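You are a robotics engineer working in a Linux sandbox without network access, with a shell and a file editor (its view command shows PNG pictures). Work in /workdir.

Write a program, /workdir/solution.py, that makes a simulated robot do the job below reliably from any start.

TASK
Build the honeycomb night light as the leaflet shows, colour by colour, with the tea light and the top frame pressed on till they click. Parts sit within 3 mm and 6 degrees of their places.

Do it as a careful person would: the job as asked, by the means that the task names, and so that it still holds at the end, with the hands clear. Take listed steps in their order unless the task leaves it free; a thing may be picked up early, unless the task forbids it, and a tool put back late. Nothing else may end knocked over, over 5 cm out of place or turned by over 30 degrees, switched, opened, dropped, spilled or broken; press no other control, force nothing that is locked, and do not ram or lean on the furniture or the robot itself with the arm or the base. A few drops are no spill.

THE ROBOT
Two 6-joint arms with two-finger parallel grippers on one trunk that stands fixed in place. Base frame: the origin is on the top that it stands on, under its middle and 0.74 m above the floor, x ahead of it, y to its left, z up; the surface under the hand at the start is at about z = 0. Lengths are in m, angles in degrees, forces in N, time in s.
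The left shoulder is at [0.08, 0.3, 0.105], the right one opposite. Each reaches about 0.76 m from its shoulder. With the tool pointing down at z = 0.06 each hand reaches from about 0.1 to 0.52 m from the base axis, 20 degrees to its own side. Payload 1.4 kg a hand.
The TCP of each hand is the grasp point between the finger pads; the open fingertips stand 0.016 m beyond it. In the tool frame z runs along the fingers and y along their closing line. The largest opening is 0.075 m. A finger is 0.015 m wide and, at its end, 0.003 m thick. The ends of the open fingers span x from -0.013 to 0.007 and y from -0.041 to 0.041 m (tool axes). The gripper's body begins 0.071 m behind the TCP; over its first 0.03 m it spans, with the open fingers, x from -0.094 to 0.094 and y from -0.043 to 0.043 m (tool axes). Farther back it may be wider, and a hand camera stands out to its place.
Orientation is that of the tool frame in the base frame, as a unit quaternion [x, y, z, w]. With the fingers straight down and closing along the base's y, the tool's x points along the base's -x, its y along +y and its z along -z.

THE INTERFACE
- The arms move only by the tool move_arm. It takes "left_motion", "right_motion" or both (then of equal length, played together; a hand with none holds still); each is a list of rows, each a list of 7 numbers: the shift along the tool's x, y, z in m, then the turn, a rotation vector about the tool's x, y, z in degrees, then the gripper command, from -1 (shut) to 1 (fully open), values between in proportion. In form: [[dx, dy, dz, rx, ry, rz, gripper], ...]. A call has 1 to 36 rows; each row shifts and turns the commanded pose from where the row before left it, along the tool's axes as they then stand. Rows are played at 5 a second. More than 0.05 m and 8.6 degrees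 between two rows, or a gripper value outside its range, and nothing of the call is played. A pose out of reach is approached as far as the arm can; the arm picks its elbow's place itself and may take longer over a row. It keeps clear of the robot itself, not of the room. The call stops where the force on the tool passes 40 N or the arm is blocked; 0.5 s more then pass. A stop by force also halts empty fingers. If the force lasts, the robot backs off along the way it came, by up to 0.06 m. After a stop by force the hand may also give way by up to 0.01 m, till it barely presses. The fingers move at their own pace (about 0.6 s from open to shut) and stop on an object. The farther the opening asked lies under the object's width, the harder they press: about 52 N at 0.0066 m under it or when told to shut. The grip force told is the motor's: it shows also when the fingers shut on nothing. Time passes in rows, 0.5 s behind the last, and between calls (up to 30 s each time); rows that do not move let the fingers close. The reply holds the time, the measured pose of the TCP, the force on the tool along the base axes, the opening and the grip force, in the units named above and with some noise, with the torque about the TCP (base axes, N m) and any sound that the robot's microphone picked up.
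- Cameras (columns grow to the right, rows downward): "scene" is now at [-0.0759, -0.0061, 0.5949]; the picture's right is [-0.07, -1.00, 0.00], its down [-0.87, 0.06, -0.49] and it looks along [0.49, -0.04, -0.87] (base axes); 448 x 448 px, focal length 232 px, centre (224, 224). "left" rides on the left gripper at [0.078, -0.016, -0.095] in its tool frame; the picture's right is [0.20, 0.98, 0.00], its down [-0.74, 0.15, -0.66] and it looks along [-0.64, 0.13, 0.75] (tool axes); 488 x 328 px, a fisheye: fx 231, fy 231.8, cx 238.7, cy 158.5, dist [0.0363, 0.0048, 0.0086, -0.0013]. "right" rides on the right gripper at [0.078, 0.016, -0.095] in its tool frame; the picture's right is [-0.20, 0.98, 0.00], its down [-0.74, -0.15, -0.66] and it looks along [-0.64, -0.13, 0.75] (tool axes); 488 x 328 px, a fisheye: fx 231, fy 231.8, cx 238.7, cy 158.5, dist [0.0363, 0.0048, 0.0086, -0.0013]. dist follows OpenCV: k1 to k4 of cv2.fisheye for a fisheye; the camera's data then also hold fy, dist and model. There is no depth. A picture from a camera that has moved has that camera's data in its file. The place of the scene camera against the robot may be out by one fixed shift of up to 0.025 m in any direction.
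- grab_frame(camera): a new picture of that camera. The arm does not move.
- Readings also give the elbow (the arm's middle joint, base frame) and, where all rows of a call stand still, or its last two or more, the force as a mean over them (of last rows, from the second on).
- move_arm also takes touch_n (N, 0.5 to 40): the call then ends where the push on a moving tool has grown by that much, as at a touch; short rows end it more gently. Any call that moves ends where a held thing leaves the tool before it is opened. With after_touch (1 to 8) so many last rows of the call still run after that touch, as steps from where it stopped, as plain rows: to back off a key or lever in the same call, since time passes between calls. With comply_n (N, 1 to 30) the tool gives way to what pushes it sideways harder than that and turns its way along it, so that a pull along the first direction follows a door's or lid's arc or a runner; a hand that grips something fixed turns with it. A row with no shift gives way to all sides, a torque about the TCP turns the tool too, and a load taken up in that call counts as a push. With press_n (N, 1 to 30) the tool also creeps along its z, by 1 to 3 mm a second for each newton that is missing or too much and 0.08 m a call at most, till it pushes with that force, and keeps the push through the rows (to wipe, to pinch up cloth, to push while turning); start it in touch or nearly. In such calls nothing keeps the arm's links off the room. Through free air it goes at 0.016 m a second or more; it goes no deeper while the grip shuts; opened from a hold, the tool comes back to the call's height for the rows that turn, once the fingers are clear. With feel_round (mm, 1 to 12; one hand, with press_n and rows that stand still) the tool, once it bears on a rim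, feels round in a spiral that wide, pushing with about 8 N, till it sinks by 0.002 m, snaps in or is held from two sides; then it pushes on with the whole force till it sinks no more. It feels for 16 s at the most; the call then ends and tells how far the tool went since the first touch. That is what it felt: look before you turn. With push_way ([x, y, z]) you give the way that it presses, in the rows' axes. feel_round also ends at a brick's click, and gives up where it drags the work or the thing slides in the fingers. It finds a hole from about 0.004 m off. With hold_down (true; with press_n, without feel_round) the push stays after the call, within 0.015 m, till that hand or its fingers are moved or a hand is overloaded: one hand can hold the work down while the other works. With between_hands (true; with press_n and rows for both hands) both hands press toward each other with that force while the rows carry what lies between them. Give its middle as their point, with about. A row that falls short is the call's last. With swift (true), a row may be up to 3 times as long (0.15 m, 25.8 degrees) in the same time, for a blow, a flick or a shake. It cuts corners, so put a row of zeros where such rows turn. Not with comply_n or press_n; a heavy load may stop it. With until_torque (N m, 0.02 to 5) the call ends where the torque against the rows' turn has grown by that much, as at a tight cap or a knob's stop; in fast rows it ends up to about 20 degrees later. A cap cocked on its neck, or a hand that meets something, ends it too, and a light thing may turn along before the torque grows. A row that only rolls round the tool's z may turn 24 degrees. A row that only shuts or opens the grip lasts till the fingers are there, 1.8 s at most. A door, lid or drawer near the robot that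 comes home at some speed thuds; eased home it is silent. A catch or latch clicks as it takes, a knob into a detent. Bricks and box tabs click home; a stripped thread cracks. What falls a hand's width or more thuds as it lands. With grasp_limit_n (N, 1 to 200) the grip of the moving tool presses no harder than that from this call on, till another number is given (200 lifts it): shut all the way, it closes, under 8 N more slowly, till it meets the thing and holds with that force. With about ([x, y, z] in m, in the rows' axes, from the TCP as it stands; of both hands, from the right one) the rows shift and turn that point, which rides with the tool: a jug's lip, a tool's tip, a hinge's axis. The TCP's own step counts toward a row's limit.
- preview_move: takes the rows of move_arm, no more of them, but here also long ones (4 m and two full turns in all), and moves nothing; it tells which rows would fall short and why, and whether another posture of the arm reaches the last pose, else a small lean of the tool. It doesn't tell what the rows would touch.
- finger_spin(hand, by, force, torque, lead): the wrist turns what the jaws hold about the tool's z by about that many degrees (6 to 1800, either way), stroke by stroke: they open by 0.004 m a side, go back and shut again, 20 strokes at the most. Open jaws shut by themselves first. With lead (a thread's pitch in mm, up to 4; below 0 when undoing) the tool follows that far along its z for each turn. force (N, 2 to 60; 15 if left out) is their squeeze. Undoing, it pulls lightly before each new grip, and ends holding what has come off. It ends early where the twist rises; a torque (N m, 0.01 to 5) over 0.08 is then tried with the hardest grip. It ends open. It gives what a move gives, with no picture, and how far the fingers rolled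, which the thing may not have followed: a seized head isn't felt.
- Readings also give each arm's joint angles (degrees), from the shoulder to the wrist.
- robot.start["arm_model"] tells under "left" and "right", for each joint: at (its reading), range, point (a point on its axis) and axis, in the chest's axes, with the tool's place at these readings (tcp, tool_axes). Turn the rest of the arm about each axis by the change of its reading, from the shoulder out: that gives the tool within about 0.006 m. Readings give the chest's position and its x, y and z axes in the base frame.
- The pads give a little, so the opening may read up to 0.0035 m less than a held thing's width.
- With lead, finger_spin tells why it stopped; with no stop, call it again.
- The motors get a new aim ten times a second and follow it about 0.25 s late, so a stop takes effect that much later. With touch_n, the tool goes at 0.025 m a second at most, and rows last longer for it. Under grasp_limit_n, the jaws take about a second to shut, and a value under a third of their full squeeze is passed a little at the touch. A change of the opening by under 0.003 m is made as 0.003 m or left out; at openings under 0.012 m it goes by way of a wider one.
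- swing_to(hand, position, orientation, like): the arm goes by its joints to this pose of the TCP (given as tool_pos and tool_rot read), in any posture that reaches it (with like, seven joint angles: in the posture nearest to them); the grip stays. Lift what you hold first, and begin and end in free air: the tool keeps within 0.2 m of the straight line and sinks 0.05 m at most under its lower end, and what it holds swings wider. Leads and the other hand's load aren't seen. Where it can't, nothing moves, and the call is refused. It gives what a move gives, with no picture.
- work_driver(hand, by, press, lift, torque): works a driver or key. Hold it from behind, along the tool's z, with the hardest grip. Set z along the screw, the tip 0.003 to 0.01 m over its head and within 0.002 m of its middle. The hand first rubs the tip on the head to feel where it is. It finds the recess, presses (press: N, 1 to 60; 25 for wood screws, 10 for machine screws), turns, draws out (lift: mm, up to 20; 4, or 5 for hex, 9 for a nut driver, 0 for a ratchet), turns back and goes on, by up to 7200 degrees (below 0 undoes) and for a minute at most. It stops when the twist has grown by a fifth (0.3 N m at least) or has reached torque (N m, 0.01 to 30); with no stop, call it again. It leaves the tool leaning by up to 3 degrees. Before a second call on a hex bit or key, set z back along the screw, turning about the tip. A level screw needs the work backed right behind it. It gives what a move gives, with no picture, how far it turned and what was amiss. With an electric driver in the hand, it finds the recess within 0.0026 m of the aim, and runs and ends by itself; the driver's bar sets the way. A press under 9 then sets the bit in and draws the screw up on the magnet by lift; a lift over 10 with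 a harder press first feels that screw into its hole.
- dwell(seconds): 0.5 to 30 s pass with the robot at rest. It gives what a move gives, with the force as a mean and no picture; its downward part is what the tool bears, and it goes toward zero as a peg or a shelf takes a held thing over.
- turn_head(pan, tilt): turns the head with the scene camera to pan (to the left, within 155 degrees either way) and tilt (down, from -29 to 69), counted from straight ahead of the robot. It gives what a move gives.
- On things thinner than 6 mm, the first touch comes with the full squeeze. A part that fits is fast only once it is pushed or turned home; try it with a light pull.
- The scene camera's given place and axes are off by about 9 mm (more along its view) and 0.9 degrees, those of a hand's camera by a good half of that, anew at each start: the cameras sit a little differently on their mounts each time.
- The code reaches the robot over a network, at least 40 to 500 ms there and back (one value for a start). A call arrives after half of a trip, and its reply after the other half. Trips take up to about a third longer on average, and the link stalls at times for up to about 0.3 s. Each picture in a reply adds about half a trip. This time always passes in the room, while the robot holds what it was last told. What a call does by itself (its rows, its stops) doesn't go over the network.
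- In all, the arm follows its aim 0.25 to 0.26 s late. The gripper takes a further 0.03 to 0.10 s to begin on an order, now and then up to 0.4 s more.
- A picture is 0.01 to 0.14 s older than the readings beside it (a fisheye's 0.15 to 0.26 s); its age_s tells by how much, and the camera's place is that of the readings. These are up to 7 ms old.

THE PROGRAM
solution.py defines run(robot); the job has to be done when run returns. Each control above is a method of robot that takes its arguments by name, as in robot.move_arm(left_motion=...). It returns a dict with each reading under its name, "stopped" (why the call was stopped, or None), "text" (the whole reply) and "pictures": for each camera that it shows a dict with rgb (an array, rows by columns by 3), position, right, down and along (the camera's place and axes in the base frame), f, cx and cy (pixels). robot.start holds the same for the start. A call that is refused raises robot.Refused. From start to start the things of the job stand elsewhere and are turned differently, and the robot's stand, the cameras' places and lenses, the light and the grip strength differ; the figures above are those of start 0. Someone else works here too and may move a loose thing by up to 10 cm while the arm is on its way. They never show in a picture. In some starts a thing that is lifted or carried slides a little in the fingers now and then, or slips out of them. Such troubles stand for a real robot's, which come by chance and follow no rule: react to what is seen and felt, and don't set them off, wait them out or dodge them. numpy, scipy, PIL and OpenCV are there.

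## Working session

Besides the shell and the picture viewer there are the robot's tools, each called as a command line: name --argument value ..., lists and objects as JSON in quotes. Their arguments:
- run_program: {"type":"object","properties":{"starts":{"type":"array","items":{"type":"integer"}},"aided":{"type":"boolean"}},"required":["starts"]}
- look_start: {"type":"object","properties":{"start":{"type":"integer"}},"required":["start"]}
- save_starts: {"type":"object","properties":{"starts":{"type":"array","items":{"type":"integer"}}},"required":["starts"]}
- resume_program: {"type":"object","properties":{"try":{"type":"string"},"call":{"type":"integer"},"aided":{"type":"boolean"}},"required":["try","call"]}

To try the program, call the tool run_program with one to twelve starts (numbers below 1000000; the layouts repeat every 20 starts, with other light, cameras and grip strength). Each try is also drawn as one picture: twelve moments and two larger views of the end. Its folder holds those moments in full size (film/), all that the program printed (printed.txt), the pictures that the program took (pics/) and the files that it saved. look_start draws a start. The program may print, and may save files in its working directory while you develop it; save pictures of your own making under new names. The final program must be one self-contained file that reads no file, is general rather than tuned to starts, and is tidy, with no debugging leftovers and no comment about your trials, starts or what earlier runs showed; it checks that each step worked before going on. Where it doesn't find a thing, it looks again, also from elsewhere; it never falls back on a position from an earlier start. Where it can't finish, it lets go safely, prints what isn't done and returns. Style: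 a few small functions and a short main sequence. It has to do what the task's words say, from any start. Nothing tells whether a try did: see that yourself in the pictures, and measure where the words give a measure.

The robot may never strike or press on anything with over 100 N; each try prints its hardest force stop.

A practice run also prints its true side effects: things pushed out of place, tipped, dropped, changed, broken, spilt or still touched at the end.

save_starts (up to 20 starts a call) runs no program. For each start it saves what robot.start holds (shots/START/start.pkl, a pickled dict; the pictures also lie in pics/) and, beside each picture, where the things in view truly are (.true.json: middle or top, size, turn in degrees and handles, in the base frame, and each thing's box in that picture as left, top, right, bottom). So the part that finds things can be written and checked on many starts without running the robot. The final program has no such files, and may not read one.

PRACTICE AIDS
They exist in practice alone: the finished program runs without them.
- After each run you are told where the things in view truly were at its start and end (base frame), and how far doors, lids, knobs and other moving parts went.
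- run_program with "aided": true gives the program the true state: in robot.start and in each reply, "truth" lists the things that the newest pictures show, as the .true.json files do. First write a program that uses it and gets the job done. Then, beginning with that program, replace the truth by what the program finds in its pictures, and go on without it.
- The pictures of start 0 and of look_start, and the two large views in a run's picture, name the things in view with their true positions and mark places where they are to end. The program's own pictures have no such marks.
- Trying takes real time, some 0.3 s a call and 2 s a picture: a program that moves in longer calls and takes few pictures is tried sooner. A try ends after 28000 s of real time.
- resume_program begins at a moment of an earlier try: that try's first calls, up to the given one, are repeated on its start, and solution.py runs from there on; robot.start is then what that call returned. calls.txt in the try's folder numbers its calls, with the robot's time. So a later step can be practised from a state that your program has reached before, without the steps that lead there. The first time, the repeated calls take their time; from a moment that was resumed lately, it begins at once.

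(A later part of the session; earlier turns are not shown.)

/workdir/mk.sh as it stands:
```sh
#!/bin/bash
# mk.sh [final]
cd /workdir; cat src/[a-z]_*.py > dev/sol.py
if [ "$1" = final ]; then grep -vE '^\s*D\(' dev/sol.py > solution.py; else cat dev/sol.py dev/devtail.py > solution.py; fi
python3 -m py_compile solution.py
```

```bash
cd /workdir && ls dev && cat dev/devtail.py && cat dev/hooks.py && cat dev/t4.py && ./mk.sh && tail -5 solution.py
```

```text
__pycache__
an1.py
base.py
cal.py
cal1.pkl
cal1.py
cal2.py
cal3.py
cal4.py
cmds.py
col.py
devtail.py
ed.py
exp1.py
exp2.py
exp_resume.py
hooks.py
logs.py
moves.py
reach.py
rp.py
show.py
slip_off.json
sol.py
t1.py
t10.py
t11.py
t12.py
t13.py
t14.py
t15.py
t16.py
t2.py
t3.py
t4.py
t5.py
t6.py
t7.py
t8.py
t9.py
undef.py
vis0.py


# ---- development wrapper
import sys as _sys
_sys.path.insert(0, '/workdir/dev')
import hooks as _hooks
run = _hooks.wrap(globals())
"""Development wrapper: logging, overlays, experiments."""
import numpy as np, cv2, pickle, os, time, traceback, sys
from base import Logged
np.set_printoptions(precision=2,suppress=True,linewidth=170,floatmode='fixed',sign=' ')
class NS:
    def __init__(s,g): s.__dict__=g
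def wrap(g):
    S=NS(g);inner=g.get('run')
    def run(robot):
        R=Logged(robot);views=[];dbg=open('dbg.txt','w')
        def D(*a):
            print('#%d'%(len(R.log)-1),*a,file=dbg,flush=True)
        g['D']=D
        def after(r):
            if 'clock' not in r: return
            x=[l for l in r['text'].split('\n') if not l.startswith(('left_','right_','clock','chest','head pan','left joints allow','right joints allow'))]
            if x or r['stopped']: D('TEXT',r['clock'],x)
        R.after=after
        vinit=S.View.__init__;vsnap=S.View.snap
        def init(v,p,c):
            vinit(v,p,c);v.rec=dict(call=len(R.log)-1,sets=[]);views.append(v.rec)
        def snap(v,place,points,tangents,*a,**k):
            out=vsnap(v,place,points,tangents,*a,**k)
            v.rec['sets'].append((v.project(S.moved(out[0],points)).astype(np.float32),out[1],k.get('lines',False)))
            return out
        S.View.__init__=init;S.View.snap=snap
        vfit=S.View.fit
        def fit(v,part,blockers,*a,**k):
            before=part.pose.copy();out=vfit(v,part,blockers,*a,**k)
            v.rec.setdefault('fits',[]).append(dict(kind=part.kind,before=before,out=out,camera=v.camera.copy(),a=a,k=k,blockers=[(b.kind,b.pose.copy()) for b in blockers if b is not part]))
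            return out
        S.View.fit=fit
        look=S.Arm.look
        def lk(a,*x,**k):
            before=a.hand;v=look(a,*x,**k);v.rec.update(camera=v.camera.copy(),hand=a.hand,q=a.q,errors=a.errors,slack=a.slack,cell=a.cell,knowledge=a.knowledge,gap=a.gap,arm=a.name,sure=v.sure,board=a.board,mount=a.mount,before=before)
            d=a.hand[:3,3]-before[:3,3]
            if not v.sure or np.abs(d).max()>3.5: D('look',a.name,v.sure,'jump',d)
            return v
        S.Arm.look=lk
        if os.path.exists('/workdir/dev/slip.json'):
            import json
            cfg=json.load(open('/workdir/dev/slip.json'));rng=np.random.default_rng(int.from_bytes(os.urandom(4),'little'));carry=S.carry;play=S.Arm.play;st=dict(at=None,n=0)
            def cr(arm,plate,seat):
                p,lo,hi=cfg.get('bar' if arm.held.kind in S.LAYERS else arm.held.kind,(0,0,0))
                st['at']=rng.uniform(lo,hi) if rng.random()<p and st['n']<cfg['most'] else None
                return carry(arm,plate,seat)
            def pl(a,path):
                if st['at'] is None: return play(a,path)
                k=max(1,min(len(path)-2,int(st['at']*len(path))));st['at']=None;st['n']+=1
                play(a,path[:k]);D('SLIP',a.held.kind,S.twist(a.hand@np.linalg.inv(a.grip)))
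                a.opening=a.gap+6;play(a,path[k:k+1]);a.opening=0;play(a,path[k+1:k+2]*2)
                raise S.Trouble('simulated slip')
            S.carry=cr;S.Arm.play=pl
        t=time.time()
        try:
            if os.path.exists('/workdir/dev/exp.py'):
                import exp;exp.run(S,R,D)
            else: inner(R)
        except BaseException:
            traceback.print_exc(file=dbg);print("CRASH")
        finally:
            R.grab_frame(camera='scene')
            D('end real %.0fs cpu %.0fs'%(time.time()-t,time.process_time()))
            R.save();pickle.dump(views,open('views.pkl','wb'))
    return run

def restore(S,R,run,call):
    """Arms and plate as they were in an earlier run."""
    L=pickle.load(open(f'/workdir/runs/{run}/log.pkl','rb'));V=[v for v in pickle.load(open(f'/workdir/runs/{run}/views.pkl','rb')) if v['call']<=call]
    now=R.start;R.start=L[0][2];arms=[S.Arm(R,n) for n in ('left','right')];R.start=now
    for a in arms:
        C=a.command@S.TCP
        for n,k,r in L[1:call+1]:
            for row in k.get(a.name+'_motion',[]): C=C@S.pose(*np.array(row[:6])*[1000,1000,1000,1,1,1]);a.opening=37.5*(row[6]+1)
        a.command=C@np.linalg.inv(S.TCP);a.read(now);mine=[v for v in V if v.get('arm')==a.name];v=mine[-1]
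        [setattr(a,k,v[k]) for k in ('board','mount','errors','slack','cell','knowledge')]
    pl=[f for v in V for f in v.get('fits',[]) if f['kind']=='plate'][-1]['out'][0]
    return arms,S.Part('plate',pl,S.plate_shape())
from rp import *
import json
for n in range(20):
    st=pickle.load(open(f'shots/{n}/start.pkl','rb'));p=st['pictures']['scene'];v=S.View(p,S.pose(z=-19)@S.camera_pose(p))
    pl=S.spot(v,'plate',S.pose(330),(250,450));s='%d pl %s'%(n,['%.2f'%c[0] for c in pl]);pl=pl[0][1]
    T=json.load(open(f'shots/{n}/pics/000_scene.true.json'))['things']
    sh=np.array(T[0]['centre'][:2])*1000-pl.pose[:2,3]
    for k in ('light','frame',*S.LAYERS):
        s+=' '+k[0]+':'+','.join('%.0f/%.0f'%(100*sc,min([norm(np.array(t['centre'][:2])*1000-c.pose[:2,3]-sh) for t in T if k in t['name']]+[999])) for sc,c in S.spot(v,k,pl.pose,(230,460),[pl]*(k=='light')))
    print(s)
# ---- development wrapper
import sys as _sys
_sys.path.insert(0, '/workdir/dev')
import hooks as _hooks
run = _hooks.wrap(globals())
```

run_program --starts '[60,61,64,65,67,68,69,72,74,77,78,79]' --aided true

```text
start 60: the program ran to its end; ended at 835 s after 476 calls; force stops 0; side effects: none; picture: runs/022_start60/film.png
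truly, at the start (base frame, m): dowelled hexagon plate middle [0.304, -0.029, 0.051], turned -87.0 degrees; blue drilled bar middle [0.238, 0.143, 0.031], turned 3.0 degrees; blue drilled bar middle [0.362, -0.152, 0.031], turned 3.0 degrees; blue drilled bar middle [0.343, 0.248, 0.031], turned 3.0 degrees; green drilled bar middle [0.35, 0.098, 0.031], turned 3.0 degrees; green drilled bar middle [0.236, 0.193, 0.031], turned 3.0 degrees; green drilled bar middle [0.254, -0.207, 0.031], turned 3.0 degrees; yellow drilled bar middle [0.234, 0.243, 0.031], turned 3.0 degrees; yellow drilled bar middle [0.364, -0.202, 0.031], turned 3.0 degrees; yellow drilled bar middle [0.348, 0.148, 0.031], turned 3.0 degrees; red drilled bar middle [0.252, -0.157, 0.031], turned 3.0 degrees; red drilled bar middle [0.346, 0.198, 0.031], turned 3.0 degrees; red drilled bar middle [0.24, 0.093, 0.031], turned 3.0 degrees; battery tea light middle [0.269, 0.304, 0.038], turned -87.0 degrees; hexagon top frame middle [0.317, -0.317, 0.032], turned -87.0 degrees; black craft board middle [0.304, -0.029, 0.014], turned -87.0 degrees
truly, at the end (base frame, m): dowelled hexagon plate middle [0.303, -0.029, 0.051], turned -86.0 degrees; blue drilled bar middle [0.35, -0.026, 0.032], turned -86.0 degrees; blue drilled bar middle [0.277, 0.011, 0.032], turned 34.0 degrees; blue drilled bar middle [0.282, -0.072, 0.032], turned -26.0 degrees; green drilled bar middle [0.256, -0.032, 0.042], turned -86.0 degrees; green drilled bar middle [0.324, 0.014, 0.042], turned -26.0 degrees; green drilled bar middle [0.329, -0.068, 0.042], turned 34.0 degrees; yellow drilled bar middle [0.282, -0.072, 0.052], turned -26.0 degrees; yellow drilled bar middle [0.277, 0.011, 0.052], turned 34.0 degrees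; yellow drilled bar middle [0.351, -0.025, 0.052], turned -86.0 degrees; red drilled bar middle [0.33, -0.068, 0.062], turned 34.0 degrees; red drilled bar middle [0.256, -0.032, 0.062], turned -86.0 degrees; red drilled bar middle [0.324, 0.014, 0.062], turned -26.0 degrees; battery tea light middle [0.303, -0.029, 0.046], turned -151.0 degrees; hexagon top frame middle [0.303, -0.029, 0.073], turned -86.0 degrees

start 61: the program ran to its end; ended at 954 s after 470 calls; force stops 0; side effects: none; picture: runs/022_start61/film.png
truly, at the start (base frame, m): dowelled hexagon plate middle [0.343, 0.005, 0.051], turned -91.0 degrees; blue drilled bar middle [0.288, 0.18, 0.031], turned -1.0 degrees; blue drilled bar middle [0.393, -0.121, 0.031], turned -1.0 degrees; blue drilled bar middle [0.399, 0.279, 0.031], turned -1.0 degrees; green drilled bar middle [0.397, 0.129, 0.031], turned -1.0 degrees; green drilled bar middle [0.289, 0.23, 0.031], turned -1.0 degrees; green drilled bar middle [0.282, -0.169, 0.031], turned -1.0 degrees; yellow drilled bar middle [0.289, 0.28, 0.031], turned -1.0 degrees; yellow drilled bar middle [0.392, -0.171, 0.031], turned -1.0 degrees; yellow drilled bar middle [0.398, 0.179, 0.031], turned -1.0 degrees; red drilled bar middle [0.283, -0.119, 0.031], turned -1.0 degrees; red drilled bar middle [0.399, 0.229, 0.031], turned -1.0 degrees; red drilled bar middle [0.287, 0.13, 0.031], turned -1.0 degrees; battery tea light middle [0.328, 0.34, 0.038], turned -91.0 degrees; hexagon top frame middle [0.339, -0.283, 0.032], turned -91.0 degrees; black craft board middle [0.343, 0.005, 0.014], turned -91.0 degrees
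truly, at the end (base frame, m): dowelled hexagon plate middle [0.341, 0.004, 0.051], turned -92.0 degrees; blue drilled bar middle [0.318, 0.046, 0.032], turned 28.0 degrees; blue drilled bar middle [0.388, 0.003, 0.032], turned 89.0 degrees; blue drilled bar middle [0.316, -0.036, 0.032], turned -32.0 degrees; green drilled bar middle [0.294, 0.005, 0.042], turned -92.0 degrees; green drilled bar middle [0.366, 0.044, 0.042], turned -32.0 degrees; green drilled bar middle [0.363, -0.037, 0.042], turned 28.0 degrees; yellow drilled bar middle [0.318, 0.046, 0.052], turned 28.0 degrees; yellow drilled bar middle [0.389, 0.003, 0.052], turned 89.0 degrees; yellow drilled bar middle [0.316, -0.036, 0.052], turned -32.0 degrees; red drilled bar middle [0.363, -0.037, 0.062], turned 29.0 degrees; red drilled bar middle [0.366, 0.044, 0.062], turned -32.0 degrees; red drilled bar middle [0.293, 0.006, 0.062], turned -92.0 degrees; battery tea light middle [0.341, 0.004, 0.046], turned 176.0 degrees; hexagon top frame middle [0.341, 0.004, 0.073], turned -92.0 degrees

start 64: the program ran to its end; ended at 896 s after 511 calls; force stops 0; side effects: none; picture: runs/022_start64/film.png
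truly, at the start (base frame, m): dowelled hexagon plate middle [0.344, -0.074, 0.051], turned -95.0 degrees; blue drilled bar middle [0.302, 0.105, 0.031], turned -5.0 degrees; blue drilled bar middle [0.385, -0.204, 0.031], turned -5.0 degrees; blue drilled bar middle [0.421, 0.195, 0.031], turned -5.0 degrees; green drilled bar middle [0.408, 0.045, 0.031], turned -5.0 degrees; green drilled bar middle [0.307, 0.155, 0.031], turned -5.0 degrees; green drilled bar middle [0.271, -0.243, 0.031], turned -5.0 degrees; yellow drilled bar middle [0.312, 0.205, 0.031], turned -5.0 degrees; yellow drilled bar middle [0.38, -0.253, 0.031], turned -5.0 degrees; yellow drilled bar middle [0.412, 0.095, 0.031], turned -5.0 degrees; red drilled bar middle [0.275, -0.194, 0.031], turned -5.0 degrees; red drilled bar middle [0.417, 0.145, 0.031], turned -5.0 degrees; red drilled bar middle [0.298, 0.055, 0.031], turned -5.0 degrees; battery tea light middle [0.355, 0.261, 0.038], turned -95.0 degrees; hexagon top frame middle [0.318, -0.361, 0.032], turned -95.0 degrees; black craft board middle [0.344, -0.074, 0.014], turned -95.0 degrees
truly, at the end (base frame, m): dowelled hexagon plate middle [0.344, -0.075, 0.051], turned -96.0 degrees; blue drilled bar middle [0.316, -0.113, 0.032], turned -36.0 degrees; blue drilled bar middle [0.391, -0.079, 0.032], turned 84.0 degrees; blue drilled bar middle [0.324, -0.031, 0.032], turned 24.0 degrees; green drilled bar middle [0.297, -0.069, 0.042], turned 84.0 degrees; green drilled bar middle [0.371, -0.036, 0.042], turned -36.0 degrees; green drilled bar middle [0.363, -0.118, 0.042], turned 24.0 degrees; yellow drilled bar middle [0.316, -0.113, 0.052], turned -35.0 degrees; yellow drilled bar middle [0.391, -0.079, 0.052],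 turned 84.0 degrees; yellow drilled bar middle [0.324, -0.031, 0.052], turned 24.0 degrees; red drilled bar middle [0.363, -0.118, 0.062], turned 24.0 degrees; red drilled bar middle [0.372, -0.036, 0.062], turned -36.0 degrees; red drilled bar middle [0.296, -0.069, 0.062], turned 84.0 degrees; battery tea light middle [0.344, -0.075, 0.046], turned -162.0 degrees; hexagon top frame middle [0.344, -0.075, 0.073], turned -96.0 degrees

start 65: the program ran to its end; ended at 816 s after 472 calls; force stops 0; side effects: none; picture: runs/022_start65/film.png
truly, at the start (base frame, m): dowelled hexagon plate middle [0.359, -0.033, 0.051], turned -88.0 degrees; blue drilled bar middle [0.295, 0.14, 0.031], turned 2.0 degrees; blue drilled bar middle [0.416, -0.156, 0.031], turned 2.0 degrees; blue drilled bar middle [0.402, 0.243, 0.031], turned 2.0 degrees; green drilled bar middle [0.407, 0.093, 0.031], turned 2.0 degrees; green drilled bar middle [0.294, 0.19, 0.031], turned 2.0 degrees; green drilled bar middle [0.308, -0.21, 0.031], turned 2.0 degrees; yellow drilled bar middle [0.292, 0.239, 0.031], turned 2.0 degrees; yellow drilled bar middle [0.418, -0.206, 0.031], turned 2.0 degrees; yellow drilled bar middle [0.405, 0.143, 0.031], turned 2.0 degrees; red drilled bar middle [0.306, -0.16, 0.031], turned 2.0 degrees; red drilled bar middle [0.404, 0.193, 0.031], turned 2.0 degrees; red drilled bar middle [0.297, 0.09, 0.031], turned 2.0 degrees; battery tea light middle [0.328, 0.301, 0.038], turned -88.0 degrees; hexagon top frame middle [0.369, -0.321, 0.032], turned -88.0 degrees; black craft board middle [0.359, -0.033, 0.014], turned -88.0 degrees
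truly, at the end (base frame, m): dowelled hexagon plate middle [0.358, -0.033, 0.051], turned -89.0 degrees; blue drilled bar middle [0.334, 0.008, 0.032], turned 31.0 degrees; blue drilled bar middle [0.406, -0.032, 0.032], turned 91.0 degrees; blue drilled bar middle [0.335, -0.075, 0.032], turned -29.0 degrees; green drilled bar middle [0.311, -0.034, 0.042], turned -89.0 degrees; green drilled bar middle [0.381, 0.008, 0.042], turned -29.0 degrees; green drilled bar middle [0.383, -0.074, 0.042], turned 32.0 degrees; yellow drilled bar middle [0.335, -0.075, 0.052], turned -29.0 degrees; yellow drilled bar middle [0.406, -0.032, 0.052], turned 92.0 degrees; yellow drilled bar middle [0.334, 0.008, 0.052], turned 31.0 degrees; red drilled bar middle [0.383, -0.074, 0.062], turned 31.0 degrees; red drilled bar middle [0.381, 0.009, 0.062], turned -29.0 degrees; red drilled bar middle [0.311, -0.034, 0.062], turned -89.0 degrees; battery tea light middle [0.358, -0.033, 0.046], turned -115.0 degrees; hexagon top frame middle [0.358, -0.033, 0.073], turned -89.0 degrees

start 67: the program ran to its end; ended at 720 s after 459 calls; force stops 0; side effects: none; picture: runs/022_start67/film.png
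truly, at the start (base frame, m): dowelled hexagon plate middle [0.348, -0.029, 0.051], turned -93.0 degrees; blue drilled bar middle [0.301, 0.15, 0.031], turned -3.0 degrees; blue drilled bar middle [0.393, -0.156, 0.031], turned -3.0 degrees; blue drilled bar middle [0.416, 0.243, 0.031], turned -3.0 degrees; green drilled bar middle [0.407, 0.093, 0.031], turned -3.0 degrees; green drilled bar middle [0.304, 0.199, 0.031], turned -3.0 degrees; green drilled bar middle [0.28, -0.2, 0.031], turned -3.0 degrees; yellow drilled bar middle [0.307, 0.249, 0.031], turned -3.0 degrees; yellow drilled bar middle [0.39, -0.206, 0.031], turned -3.0 degrees; yellow drilled bar middle [0.41, 0.143, 0.031], turned -3.0 degrees; red drilled bar middle [0.283, -0.15, 0.031], turned -3.0 degrees; red drilled bar middle [0.413, 0.193, 0.031], turned -3.0 degrees; red drilled bar middle [0.298, 0.1, 0.031], turned -3.0 degrees; battery tea light middle [0.348, 0.307, 0.038], turned -93.0 degrees; hexagon top frame middle [0.331, -0.316, 0.032], turned -93.0 degrees; black craft board middle [0.348, -0.029, 0.014], turned -93.0 degrees
truly, at the end (base frame, m): dowelled hexagon plate middle [0.346, -0.029, 0.051], turned -94.0 degrees; blue drilled bar middle [0.325, 0.014, 0.032], turned 26.0 degrees; blue drilled bar middle [0.394, -0.032, 0.032], turned 86.0 degrees; blue drilled bar middle [0.32, -0.068, 0.032], turned -34.0 degrees; green drilled bar middle [0.299, -0.026, 0.042], turned -94.0 degrees; green drilled bar middle [0.372, 0.01, 0.042], turned -34.0 degrees; green drilled bar middle [0.367, -0.071, 0.042], turned 26.0 degrees; yellow drilled bar middle [0.325, 0.014, 0.052], turned 26.0 degrees; yellow drilled bar middle [0.394, -0.032, 0.052], turned 86.0 degrees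; yellow drilled bar middle [0.32, -0.068, 0.052], turned -34.0 degrees; red drilled bar middle [0.367, -0.072, 0.062], turned 26.0 degrees; red drilled bar middle [0.373, 0.01, 0.062], turned -34.0 degrees; red drilled bar middle [0.299, -0.026, 0.062], turned -94.0 degrees; battery tea light middle [0.346, -0.029, 0.046], turned -154.0 degrees; hexagon top frame middle [0.346, -0.029, 0.073], turned -94.0 degrees

start 68: the program ran to its end; ended at 1230 s after 672 calls; force stops 0; side effects: none; picture: runs/022_start68/film.png
truly, at the start (base frame, m): dowelled hexagon plate middle [0.355, -0.044, 0.051], turned -88.0 degrees; blue drilled bar middle [0.291, 0.129, 0.031], turned 2.0 degrees; blue drilled bar middle [0.411, -0.167, 0.031], turned 2.0 degrees; blue drilled bar middle [0.397, 0.233, 0.031], turned 2.0 degrees; green drilled bar middle [0.402, 0.083, 0.031], turned 2.0 degrees; green drilled bar middle [0.289, 0.179, 0.031], turned 2.0 degrees; green drilled bar middle [0.303, -0.221, 0.031], turned 2.0 degrees; yellow drilled bar middle [0.287, 0.229, 0.031], turned 2.0 degrees; yellow drilled bar middle [0.413, -0.217, 0.031], turned 2.0 degrees; yellow drilled bar middle [0.401, 0.133, 0.031], turned 2.0 degrees; red drilled bar middle [0.301, -0.171, 0.031], turned 2.0 degrees; red drilled bar middle [0.399, 0.183, 0.031], turned 2.0 degrees; red drilled bar middle [0.292, 0.079, 0.031], turned 2.0 degrees; battery tea light middle [0.323, 0.29, 0.038], turned -88.0 degrees; hexagon top frame middle [0.365, -0.332, 0.032], turned -88.0 degrees; black craft board middle [0.355, -0.044, 0.014], turned -88.0 degrees
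truly, at the end (base frame, m): dowelled hexagon plate middle [0.414, -0.012, 0.051], turned -91.0 degrees; blue drilled bar middle [0.461, -0.013, 0.032], turned -91.0 degrees; blue drilled bar middle [0.39, -0.054, 0.032], turned -31.0 degrees; blue drilled bar middle [0.391, 0.029, 0.032], turned 29.0 degrees; green drilled bar middle [0.367, -0.012, 0.042], turned -91.0 degrees; green drilled bar middle [0.438, 0.028, 0.042], turned -31.0 degrees; green drilled bar middle [0.437, -0.053, 0.042], turned 29.0 degrees; yellow drilled bar middle [0.391, 0.029, 0.052], turned 29.0 degrees; yellow drilled bar middle [0.461, -0.013, 0.052], turned 90.0 degrees; yellow drilled bar middle [0.389, -0.054, 0.052], turned -31.0 degrees; red drilled bar middle [0.366, -0.012, 0.062], turned 89.0 degrees; red drilled bar middle [0.399, 0.183, 0.031], turned 2.0 degrees; red drilled bar middle [0.438, 0.029, 0.062], turned -31.0 degrees; battery tea light middle [0.414, -0.012, 0.046], turned -47.0 degrees; hexagon top frame middle [0.365, -0.332, 0.032], turned -88.0 degrees
Stopped: the left arm cannot take the red part to its place. Not done: 1 red, 1 frame

start 69: the program ran to its end; ended at 964 s after 478 calls; force stops 0; side effects: none; picture: runs/022_start69/film.png
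truly, at the start (base frame, m): dowelled hexagon plate middle [0.339, -0.025, 0.051], turned -93.0 degrees; blue drilled bar middle [0.292, 0.153, 0.031], turned -3.0 degrees; blue drilled bar middle [0.384, -0.153, 0.031], turned -3.0 degrees; blue drilled bar middle [0.407, 0.246, 0.031], turned -3.0 degrees; green drilled bar middle [0.398, 0.097, 0.031], turned -3.0 degrees; green drilled bar middle [0.294, 0.203, 0.031], turned -3.0 degrees; green drilled bar middle [0.271, -0.197, 0.031], turned -3.0 degrees; yellow drilled bar middle [0.297, 0.253, 0.031], turned -3.0 degrees; yellow drilled bar middle [0.381, -0.203, 0.031], turned -3.0 degrees; yellow drilled bar middle [0.401, 0.147, 0.031], turned -3.0 degrees; red drilled bar middle [0.274, -0.147, 0.031], turned -3.0 degrees; red drilled bar middle [0.404, 0.197, 0.031], turned -3.0 degrees; red drilled bar middle [0.289, 0.103, 0.031], turned -3.0 degrees; battery tea light middle [0.339, 0.31, 0.038], turned -93.0 degrees; hexagon top frame middle [0.323, -0.313, 0.032], turned -93.0 degrees; black craft board middle [0.339, -0.025, 0.014], turned -93.0 degrees
truly, at the end (base frame, m): dowelled hexagon plate middle [0.339, -0.026, 0.051], turned -94.0 degrees; blue drilled bar middle [0.318, 0.017, 0.032], turned 26.0 degrees; blue drilled bar middle [0.386, -0.028, 0.032], turned 86.0 degrees; blue drilled bar middle [0.312, -0.066, 0.032], turned -33.0 degrees; green drilled bar middle [0.291, -0.023, 0.042], turned -94.0 degrees; green drilled bar middle [0.365, 0.014, 0.042], turned -34.0 degrees; green drilled bar middle [0.36, -0.068, 0.042], turned 26.0 degrees; yellow drilled bar middle [0.313, -0.065, 0.052], turned -34.0 degrees; yellow drilled bar middle [0.386, -0.029, 0.052], turned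 86.0 degrees; yellow drilled bar middle [0.318, 0.017, 0.052], turned 26.0 degrees; red drilled bar middle [0.36, -0.069, 0.062], turned 26.0 degrees; red drilled bar middle [0.365, 0.014, 0.062], turned -34.0 degrees; red drilled bar middle [0.291, -0.023, 0.062], turned -94.0 degrees; battery tea light middle [0.339, -0.026, 0.046], turned -161.0 degrees; hexagon top frame middle [0.339, -0.026, 0.073], turned -94.0 degrees

start 72: the program ran to its end; ended at 737 s after 454 calls; force stops 0; side effects: none; picture: runs/022_start72/film.png
truly, at the start (base frame, m): dowelled hexagon plate middle [0.301, 0.019, 0.051], turned -88.0 degrees; blue drilled bar middle [0.238, 0.193, 0.031], turned 2.0 degrees; blue drilled bar middle [0.356, -0.104, 0.031], turned 2.0 degrees; blue drilled bar middle [0.346, 0.296, 0.031], turned 2.0 degrees; green drilled bar middle [0.35, 0.146, 0.031], turned 2.0 degrees; green drilled bar middle [0.237, 0.243, 0.031], turned 2.0 degrees; green drilled bar middle [0.248, -0.157, 0.031], turned 2.0 degrees; yellow drilled bar middle [0.236, 0.293, 0.031], turned 2.0 degrees; yellow drilled bar middle [0.358, -0.154, 0.031], turned 2.0 degrees; yellow drilled bar middle [0.348, 0.196, 0.031], turned 2.0 degrees; red drilled bar middle [0.246, -0.107, 0.031], turned 2.0 degrees; red drilled bar middle [0.347, 0.246, 0.031], turned 2.0 degrees; red drilled bar middle [0.24, 0.143, 0.031], turned 2.0 degrees; battery tea light middle [0.272, 0.354, 0.038], turned -88.0 degrees; hexagon top frame middle [0.309, -0.269, 0.032], turned -88.0 degrees; black craft board middle [0.301, 0.019, 0.014], turned -88.0 degrees
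truly, at the end (base frame, m): dowelled hexagon plate middle [0.3, 0.02, 0.051], turned -89.0 degrees; blue drilled bar middle [0.277, -0.022, 0.032], turned -29.0 degrees; blue drilled bar middle [0.276, 0.061, 0.032], turned 31.0 degrees; blue drilled bar middle [0.347, 0.02, 0.032], turned -89.0 degrees; green drilled bar middle [0.252, 0.019, 0.042], turned -89.0 degrees; green drilled bar middle [0.323, 0.061, 0.042], turned -29.0 degrees; green drilled bar middle [0.324, -0.021, 0.042], turned 31.0 degrees; yellow drilled bar middle [0.277, -0.021, 0.052], turned -29.0 degrees; yellow drilled bar middle [0.275, 0.061, 0.052], turned 31.0 degrees; yellow drilled bar middle [0.348, 0.021, 0.052], turned -89.0 degrees; red drilled bar middle [0.324, -0.02, 0.062], turned 32.0 degrees; red drilled bar middle [0.323, 0.061, 0.062], turned -29.0 degrees; red drilled bar middle [0.252, 0.019, 0.062], turned -89.0 degrees; battery tea light middle [0.3, 0.02, 0.046], turned -155.0 degrees; hexagon top frame middle [0.3, 0.02, 0.073], turned -89.0 degrees

start 74: the program ran to its end; ended at 912 s after 491 calls; force stops 0; side effects: none; picture: runs/022_start74/film.png
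truly, at the start (base frame, m): dowelled hexagon plate middle [0.36, -0.049, 0.051], turned -91.0 degrees; blue drilled bar middle [0.305, 0.127, 0.031], turned -1.0 degrees; blue drilled bar middle [0.41, -0.175, 0.031], turned -1.0 degrees; blue drilled bar middle [0.416, 0.225, 0.031], turned -1.0 degrees; green drilled bar middle [0.414, 0.075, 0.031], turned -1.0 degrees; green drilled bar middle [0.306, 0.177, 0.031], turned -1.0 degrees; green drilled bar middle [0.3, -0.223, 0.031], turned -1.0 degrees; yellow drilled bar middle [0.306, 0.227, 0.031], turned -1.0 degrees; yellow drilled bar middle [0.41, -0.225, 0.031], turned -1.0 degrees; yellow drilled bar middle [0.415, 0.125, 0.031], turned -1.0 degrees; red drilled bar middle [0.3, -0.173, 0.031], turned -1.0 degrees; red drilled bar middle [0.416, 0.175, 0.031], turned -1.0 degrees; red drilled bar middle [0.304, 0.077, 0.031], turned -1.0 degrees; battery tea light middle [0.345, 0.286, 0.038], turned -91.0 degrees; hexagon top frame middle [0.356, -0.337, 0.032], turned -91.0 degrees; black craft board middle [0.36, -0.049, 0.014], turned -91.0 degrees
truly, at the end (base frame, m): dowelled hexagon plate middle [0.358, -0.048, 0.051], turned -91.0 degrees; blue drilled bar middle [0.335, -0.007, 0.032], turned 29.0 degrees; blue drilled bar middle [0.405, -0.049, 0.032], turned 89.0 degrees; blue drilled bar middle [0.333, -0.089, 0.032], turned -31.0 degrees; green drilled bar middle [0.31, -0.048, 0.042], turned -91.0 degrees; green drilled bar middle [0.382, -0.008, 0.042], turned -31.0 degrees; green drilled bar middle [0.381, -0.09, 0.042], turned 29.0 degrees; yellow drilled bar middle [0.335, -0.006, 0.052], turned 29.0 degrees; yellow drilled bar middle [0.405, -0.049, 0.052], turned 89.0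 degrees; yellow drilled bar middle [0.333, -0.089, 0.052], turned -31.0 degrees; red drilled bar middle [0.381, -0.09, 0.062], turned 29.0 degrees; red drilled bar middle [0.383, -0.007, 0.062], turned -31.0 degrees; red drilled bar middle [0.31, -0.047, 0.062], turned -91.0 degrees; battery tea light middle [0.358, -0.048, 0.046], turned -157.0 degrees; hexagon top frame middle [0.358, -0.048, 0.073], turned -91.0 degrees

start 77: the program ran to its end; ended at 820 s after 472 calls; force stops 0; side effects: none; picture: runs/022_start77/film.png
truly, at the start (base frame, m): dowelled hexagon plate middle [0.344, -0.038, 0.051], turned -93.0 degrees; blue drilled bar middle [0.294, 0.14, 0.031], turned -3.0 degrees; blue drilled bar middle [0.391, -0.165, 0.031], turned -3.0 degrees; blue drilled bar middle [0.409, 0.235, 0.031], turned -3.0 degrees; green drilled bar middle [0.402, 0.085, 0.031], turned -3.0 degrees; green drilled bar middle [0.297, 0.19, 0.031], turned -3.0 degrees; green drilled bar middle [0.278, -0.21, 0.031], turned -3.0 degrees; yellow drilled bar middle [0.299, 0.24, 0.031], turned -3.0 degrees; yellow drilled bar middle [0.388, -0.215, 0.031], turned -3.0 degrees; yellow drilled bar middle [0.404, 0.135, 0.031], turned -3.0 degrees; red drilled bar middle [0.281, -0.16, 0.031], turned -3.0 degrees; red drilled bar middle [0.406, 0.185, 0.031], turned -3.0 degrees; red drilled bar middle [0.292, 0.09, 0.031], turned -3.0 degrees; battery tea light middle [0.34, 0.298, 0.038], turned -93.0 degrees; hexagon top frame middle [0.331, -0.326, 0.032], turned -93.0 degrees; black craft board middle [0.344, -0.038, 0.014], turned -93.0 degrees
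truly, at the end (base frame, m): dowelled hexagon plate middle [0.343, -0.037, 0.051], turned -94.0 degrees; blue drilled bar middle [0.323, 0.005, 0.032], turned 26.0 degrees; blue drilled bar middle [0.391, -0.041, 0.032], turned 86.0 degrees; blue drilled bar middle [0.317, -0.077, 0.032], turned -34.0 degrees; green drilled bar middle [0.296, -0.034, 0.042], turned -94.0 degrees; green drilled bar middle [0.37, 0.002, 0.042], turned -34.0 degrees; green drilled bar middle [0.365, -0.08, 0.042], turned 26.0 degrees; yellow drilled bar middle [0.317, -0.077, 0.052], turned -34.0 degrees; yellow drilled bar middle [0.391, -0.04, 0.052], turned 86.0 degrees; yellow drilled bar middle [0.323, 0.006, 0.052], turned 26.0 degrees; red drilled bar middle [0.365, -0.08, 0.062], turned 26.0 degrees; red drilled bar middle [0.37, 0.002, 0.062], turned -34.0 degrees; red drilled bar middle [0.296, -0.034, 0.062], turned -94.0 degrees; battery tea light middle [0.343, -0.037, 0.046], turned -161.0 degrees; hexagon top frame middle [0.343, -0.037, 0.073], turned -94.0 degrees

start 78: the program ran to its end; ended at 774 s after 473 calls; force stops 0; side effects: none; picture: runs/022_start78/film.png
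truly, at the start (base frame, m): dowelled hexagon plate middle [0.339, -0.01, 0.051], turned -91.0 degrees; blue drilled bar middle [0.283, 0.165, 0.031], turned -1.0 degrees; blue drilled bar middle [0.39, -0.136, 0.031], turned -1.0 degrees; blue drilled bar middle [0.395, 0.264, 0.031], turned -1.0 degrees; green drilled bar middle [0.393, 0.114, 0.031], turned -1.0 degrees; green drilled bar middle [0.284, 0.215, 0.031], turned -1.0 degrees; green drilled bar middle [0.279, -0.185, 0.031], turned -1.0 degrees; yellow drilled bar middle [0.285, 0.265, 0.031], turned -1.0 degrees; yellow drilled bar middle [0.389, -0.186, 0.031], turned -1.0 degrees; yellow drilled bar middle [0.393, 0.164, 0.031], turned -1.0 degrees; red drilled bar middle [0.28, -0.135, 0.031], turned -1.0 degrees; red drilled bar middle [0.394, 0.214, 0.031], turned -1.0 degrees; red drilled bar middle [0.283, 0.115, 0.031], turned -1.0 degrees; battery tea light middle [0.323, 0.325, 0.038], turned -91.0 degrees; hexagon top frame middle [0.335, -0.298, 0.032], turned -91.0 degrees; black craft board middle [0.339, -0.01, 0.014], turned -91.0 degrees
truly, at the end (base frame, m): dowelled hexagon plate middle [0.338, -0.01, 0.051], turned -91.0 degrees; blue drilled bar middle [0.385, -0.011, 0.032], turned -91.0 degrees; blue drilled bar middle [0.314, 0.031, 0.032], turned 29.0 degrees; blue drilled bar middle [0.314, -0.051, 0.032], turned -31.0 degrees; green drilled bar middle [0.29, -0.009, 0.042], turned -91.0 degrees; green drilled bar middle [0.362, 0.03, 0.042], turned -31.0 degrees; green drilled bar middle [0.361, -0.051, 0.042], turned 29.0 degrees; yellow drilled bar middle [0.314, -0.051, 0.052], turned -31.0 degrees; yellow drilled bar middle [0.314, 0.031, 0.052], turned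 29.0 degrees; yellow drilled bar middle [0.385, -0.011, 0.052], turned -91.0 degrees; red drilled bar middle [0.361, -0.052, 0.062], turned 29.0 degrees; red drilled bar middle [0.362, 0.031, 0.062], turned -31.0 degrees; red drilled bar middle [0.29, -0.009, 0.062], turned -91.0 degrees; battery tea light middle [0.338, -0.01, 0.046], turned 178.0 degrees; hexagon top frame middle [0.338, -0.01, 0.073], turned -91.0 degrees

start 79: the program ran to its end; ended at 415 s after 119 calls; force stops 0; side effects: hc plate is still touched; picture: runs/022_start79/film.png
truly, at the start (base frame, m): dowelled hexagon plate middle [0.362, -0.051, 0.051], turned -90.0 degrees; blue drilled bar middle [0.305, 0.124, 0.031], turned 0.0 degrees; blue drilled bar middle [0.413, -0.176, 0.031], turned 0.0 degrees; blue drilled bar middle [0.416, 0.224, 0.031], turned 0.0 degrees; green drilled bar middle [0.414, 0.074, 0.031], turned 0.0 degrees; green drilled bar middle [0.305, 0.174, 0.031], turned 0.0 degrees; green drilled bar middle [0.302, -0.226, 0.031], turned 0.0 degrees; yellow drilled bar middle [0.306, 0.224, 0.031], turned 0.0 degrees; yellow drilled bar middle [0.412, -0.226, 0.031], turned 0.0 degrees; yellow drilled bar middle [0.415, 0.124, 0.031], turned 0.0 degrees; red drilled bar middle [0.303, -0.176, 0.031], turned 0.0 degrees; red drilled bar middle [0.415, 0.174, 0.031], turned 0.0 degrees; red drilled bar middle [0.304, 0.074, 0.031], turned 0.0 degrees; battery tea light middle [0.344, 0.284, 0.038], turned -90.0 degrees; hexagon top frame middle [0.359, -0.339, 0.032], turned -90.0 degrees; black craft board middle [0.362, -0.051, 0.014], turned -90.0 degrees
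truly, at the end (base frame, m): dowelled hexagon plate middle [0.339, 0.516, 0.158], turned 9.0 degrees; blue drilled bar middle [0.305, 0.124, 0.031], turned 0.0 degrees; blue drilled bar middle [0.413, -0.176, 0.031], turned 0.0 degrees; blue drilled bar middle [0.416, 0.224, 0.031], turned 0.0 degrees; green drilled bar middle [0.414, 0.074, 0.031], turned 0.0 degrees; green drilled bar middle [0.305, 0.174, 0.031], turned 0.0 degrees; green drilled bar middle [0.302, -0.226, 0.031], turned 0.0 degrees; yellow drilled bar middle [0.306, 0.224, 0.031], turned 0.0 degrees; yellow drilled bar middle [0.412, -0.226, 0.031], turned 0.0 degrees; yellow drilled bar middle [0.415, 0.124, 0.031], turned 0.0 degrees; red drilled bar middle [0.303, -0.176, 0.031], turned 0.0 degrees; red drilled bar middle [0.415, 0.174, 0.031], turned 0.0 degrees; red drilled bar middle [0.304, 0.074, 0.031], turned 0.0 degrees; battery tea light middle [0.298, 0.035, 0.032], turned -174.0 degrees; hexagon top frame middle [0.359, -0.339, 0.032], turned -90.0 degrees
Stopped: the plate is not where it was. Not done: 1 light, 3 blue, 3 green, 3 yellow, 3 red, 1 frame
```

```bash
cd /workdir && ls runs | tail -15; cat runs/022_start79/dbg.txt | cut -c1-200 | head -150; PYTHONPATH=dev python3 dev/moves.py 022_start79 | head -60
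```

```text
020_start55
020_start56
020_start58
022_start60
022_start61
022_start64
022_start65
022_start67
022_start68
022_start69
022_start72
022_start74
022_start77
022_start78
022_start79
#7 tips left [-10.54   1.79   2.57] 0.4684656208893134
#9 look left True jump [-16.29  14.56  -9.72]
#9 measure plate [-20.37  -9.73   0.00  -0.01  -0.00  -0.33] [(188, 90)]
#11 measure plate [-20.36  -9.78  -0.00  -0.01  -0.00  -0.28] [(219, 90)]
#13 measure plate [-20.27  -9.62   0.01  -0.01  -0.00  -0.34] [(199, 89)]
#15 look left True jump [-1.49 -4.34  0.15]
#17 left errors [-8.89 16.18 -0.02 -0.05  0.04 -0.20 -0.73 -0.18  1.52  7.02 -1.01  0.92 -2.37 -0.71  0.64  0.05  0.19 -0.04]
#21 tips right [ 1.06  0.53 -6.47] 0.4861745495220689
#23 look right True jump [ 11.12   1.97   2.17]
#23 measure plate [19.73  9.84 -0.01 -0.01  0.00  0.02] [(191, 85)]
#25 measure plate [19.53  9.95 -0.00 -0.01  0.00 -0.11] [(259, 97)]
#27 measure plate [19.86  9.67 -0.00 -0.01 -0.00  0.04] [(224, 90)]
#29 look right True jump [ 2.11  4.82  2.47]
#31 right errors [-12.08  -1.41  -0.04   0.05   0.09  -0.76  -0.32  -0.19  -0.22  -0.27  -0.34   2.36  -1.83   0.76   0.96   0.15   0.00  -0.07]
#34 scene light [(1.04, [-42.0, 330.0])]
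#34 costs [[0.0]] 0 0
#36 measure light [-39.83 324.93  -0.00   0.00   0.00  -1.36] [(52, 93)]
#36 plan left lean 7 52.0 heading -1 -60
#38     track 0.99 0.96 [ 0.39  0.07 -0.41 -0.05 -0.33 -0.01]
#40     track 0.85 0.90 [ 0.62  0.08 -0.50  0.41 -0.67  0.00]
#40     steer 0 [ 0.73  0.33 -0.00]
#43     track 0.87 0.91 [ 0.44  0.05 -0.30  0.31 -0.61 -0.01]
#43   closed gap 35.2 [ 0.49 -0.56 -1.01 -0.38  0.62 -3.61]
#45   lifted [-0.07  0.01 13.02]
#47     track 0.82 0.80 [ 0.08 -0.04  0.13 -0.04 -0.53 -0.00]
#47     plate 0.92 [-20.17  -9.83  -0.15]
#47   over [-2.24  0.24 70.21  0.66 -3.03  0.15]
#49     track 0.93 0.93 [ 0.18  0.04 -0.13  0.20 -0.26  0.00]
#49     plate 0.95 [-20.15  -9.82  -0.10]
#49   hover 3.6 [ 4.32  0.71  4.94 -0.00 -0.92 -0.11]
#51     steer 2 [ 0.24 -0.41 -0.00]
#52     track 0.93 0.93 [ 0.21  0.02 -0.14  0.16 -0.34 -0.01]
#52     plate 0.94 [-20.18  -9.81  -0.11]
#52   hover 0.4 [ 1.12  0.18  4.14 -0.13 -0.22 -0.10]
#54     track 0.62 0.91 [ 0.95  0.10 -0.64  0.18 -0.87 -0.05]
#54     plate 0.94 [-20.18  -9.81  -0.08]
#54   dipped [ 0.98  0.13 -3.54 -0.10 -0.31 -0.16]
#57     plate 0.92 [-20.18  -9.78  -0.12]
#57   seated 0.76 [ 0.01  0.00  0.94  0.34  0.21 -0.00] [ 0.09 -0.16  0.22]
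#61     steer 1 [ 14.94   4.38   0.00]
#73    press False 36 [-1.0, 1.4, 12.2] [ -1.61  -9.68 -27.58]
#75 TEXT 127.7 ['heard: thud']
#76 look left False jump [ 0.00  0.00  0.00]
#76     plate 0.11 [-17.32  -3.31  -0.76]
#76     plate 0.12 [-14.98 -31.57   6.53]
#76     plate 0.21 [-121.01  -83.45   24.97]
#76 TROUBLE the plate is not where it was
#80     plate 0.11 [-17.11  -5.90   2.07]
#80     plate 0.16 [-33.72 -30.39   2.78]
#80     plate 0.24 [ -19.96 -110.68    1.34]
#80 TROUBLE the plate is not where it was
#84     plate 0.15 [-24.37  -9.99  -3.06]
#84     plate 0.13 [-25.92 -34.98   2.90]
#84     plate 0.21 [ -15.58 -114.15   -2.75]
#84 TROUBLE the plate is not where it was
#88     plate 0.08 [-23.96  -5.24   2.62]
#88     plate 0.13 [-41.43 -28.59  -8.49]
#88     plate 0.19 [-19.10 -56.51  28.46]
#88 TROUBLE the plate is not where it was
#94     plate 0.10 [-16.50 -12.33   3.10]
#94     plate 0.16 [-39.53 -32.54  -7.89]
#94     plate 0.17 [ -19.83 -113.01    0.81]
#94 TROUBLE the plate is not where it was
#98     plate 0.10 [-17.24  -7.12   0.07]
#98     plate 0.13 [-39.48 -31.38  -7.50]
#98     plate 0.18 [ 59.46 -87.47   6.26]
#98 TROUBLE the plate is not where it was
#104     plate 0.11 [-17.12 -10.52   1.19]
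#104     plate 0.13 [-24.06 -34.43   3.40]
#104     plate 0.17 [ -16.13 -113.31   -3.38]
#104 TROUBLE the plate is not where it was
#108     plate 0.12 [-22.28  -6.40   1.00]
#108     plate 0.12 [-37.24 -33.32  -8.71]
#108     plate 0.18 [ -22.51 -103.97   -4.75]
#108 TROUBLE the plate is not where it was
#112     plate 0.12 [-17.96  -8.73   1.50]
#112     plate 0.13 [-38.29 -33.70  -8.16]
#112     plate 0.19 [-15.11 -69.39  29.11]
#112 TROUBLE the plate is not where it was
#116     plate 0.10 [-21.36  -6.89   2.94]
#116     plate 0.16 [-36.85 -34.31  -8.94]
#116     plate 0.19 [ -17.35 -114.33    0.84]
#116 TROUBLE the plate is not where it was
#119 end real 651s cpu 189s
== /workdir/runs/022_start79
63 114.1 battery tea light [ 362  -51   47 -144    1] -> [ 362  -53   48 -142    7]  [[-1.4, 0.7, 2.1]]
73 122.7 battery tea light [ 362  -54   49 -140   10] -> [ 364  -56   53 -133   42]  [[-1.0, 1.4, 12.2]]
74 124.5 dowelled hexagon plate [362 -51  51 -92   1] -> [367 -63 110 -93  11]  [[1.5, -0.7, -1.0]]
74 124.5 battery tea light [ 364  -56   53 -133   42] -> [ 357  -60  108 -117   11]  [[1.5, -0.7, -1.0]]
75 127.7 dowelled hexagon plate [367 -63 110 -93  11] -> [342 -28 198 -93  17]  [[-1.9, 1.9, -2.4]]
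75 127.7 battery tea light [ 357  -60  108 -117   11] -> [ 298   35   32 -174  132]  [[-1.9, 1.9, -2.4]]
77 150.4 dowelled hexagon plate [342 -28 198 -93  17] -> [345 512 125  17  21]  [[0.4, -0.3, -0.7]]
78 151.2 dowelled hexagon plate [345 512 125  17  21] -> [354 514 158  11  20]  []
79 156.4 dowelled hexagon plate [354 514 158  11  20] -> [344 -31 117 -81   4]  [[-0.9, 0.4, -1.5]]
81 182.4 dowelled hexagon plate [344 -31 117 -81   4] -> [341 516 160  10  20]  [[0.4, -0.1, -1.2]]
83 188.1 dowelled hexagon plate [341 516 160  10  20] -> [344 -30 120 -81   5]  [[-2.1, 2.8, -2.7]]
85 214.0 dowelled hexagon plate [344 -30 120 -81   5] -> [339 513 157  10  20]  [[0.0, -0.3, -0.8]]
87 219.8 dowelled hexagon plate [339 513 157  10  20] -> [343 -27 113 -81   4]  [[-2.0, 1.6, -2.4]]
90 244.0 dowelled hexagon plate [343 -26 112 -81   4] -> [349 -34 131 -82   8]  [[1.6, -1.3, 1.0]]
91 249.2 dowelled hexagon plate [349 -34 131 -82   8] -> [339 515 159  10  21]  [[0.0, -0.9, -1.0]]
93 255.1 dowelled hexagon plate [339 515 159  10  21] -> [343 -28 115 -81   5]  [[-1.7, 2.7, -2.6]]
95 277.1 dowelled hexagon plate [343 -28 115 -81   5] -> [340 514 158  10  21]  [[-0.2, 0.1, -1.6]]
97 282.8 dowelled hexagon plate [340 514 158  10  21] -> [343 -27 114 -81   5]  [[-0.5, 1.0, -1.9]]
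100 299.3 dowelled hexagon plate [343 -26 113 -82   5] -> [342 -26 123 -82   6]  [[1.5, -2.9, -0.2]]
101 304.5 dowelled hexagon plate [342 -26 123 -82   6] -> [343 517 160   9  21]  [[1.4, 1.7, 1.5]]
103 310.2 dowelled hexagon plate [343 517 160   9  21] -> [345 -30 123 -82   7]  [[-2.3, 2.5, -1.1]]
105 331.5 dowelled hexagon plate [345 -30 123 -82   7] -> [339 516 156   9  21]  [[-0.7, 0.2, -1.3]]
107 337.2 dowelled hexagon plate [339 516 156   9  21] -> [346 -29 117 -82   6]  [[-1.9, 2.0, -3.1]]
109 359.2 dowelled hexagon plate [346 -29 117 -82   6] -> [342 517 159   9  21]  [[-1.5, 0.0, -1.6]]
111 364.9 dowelled hexagon plate [342 517 159   9  21] -> [344 -30 117 -82   6]  [[-0.4, 2.3, -2.2]]
113 386.5 dowelled hexagon plate [344 -30 117 -82   6] -> [341 517 159   9  22]  [[-0.9, 0.9, -0.1]]
115 392.2 dowelled hexagon plate [341 517 159   9  22] -> [345 -28 120 -82   6]  [[0.5, 0.3, -1.0]]
117 414.4 dowelled hexagon plate [345 -28 120 -82   6] -> [339 516 158   9  22]  [[-0.3, 0.0, -1.7]]
```

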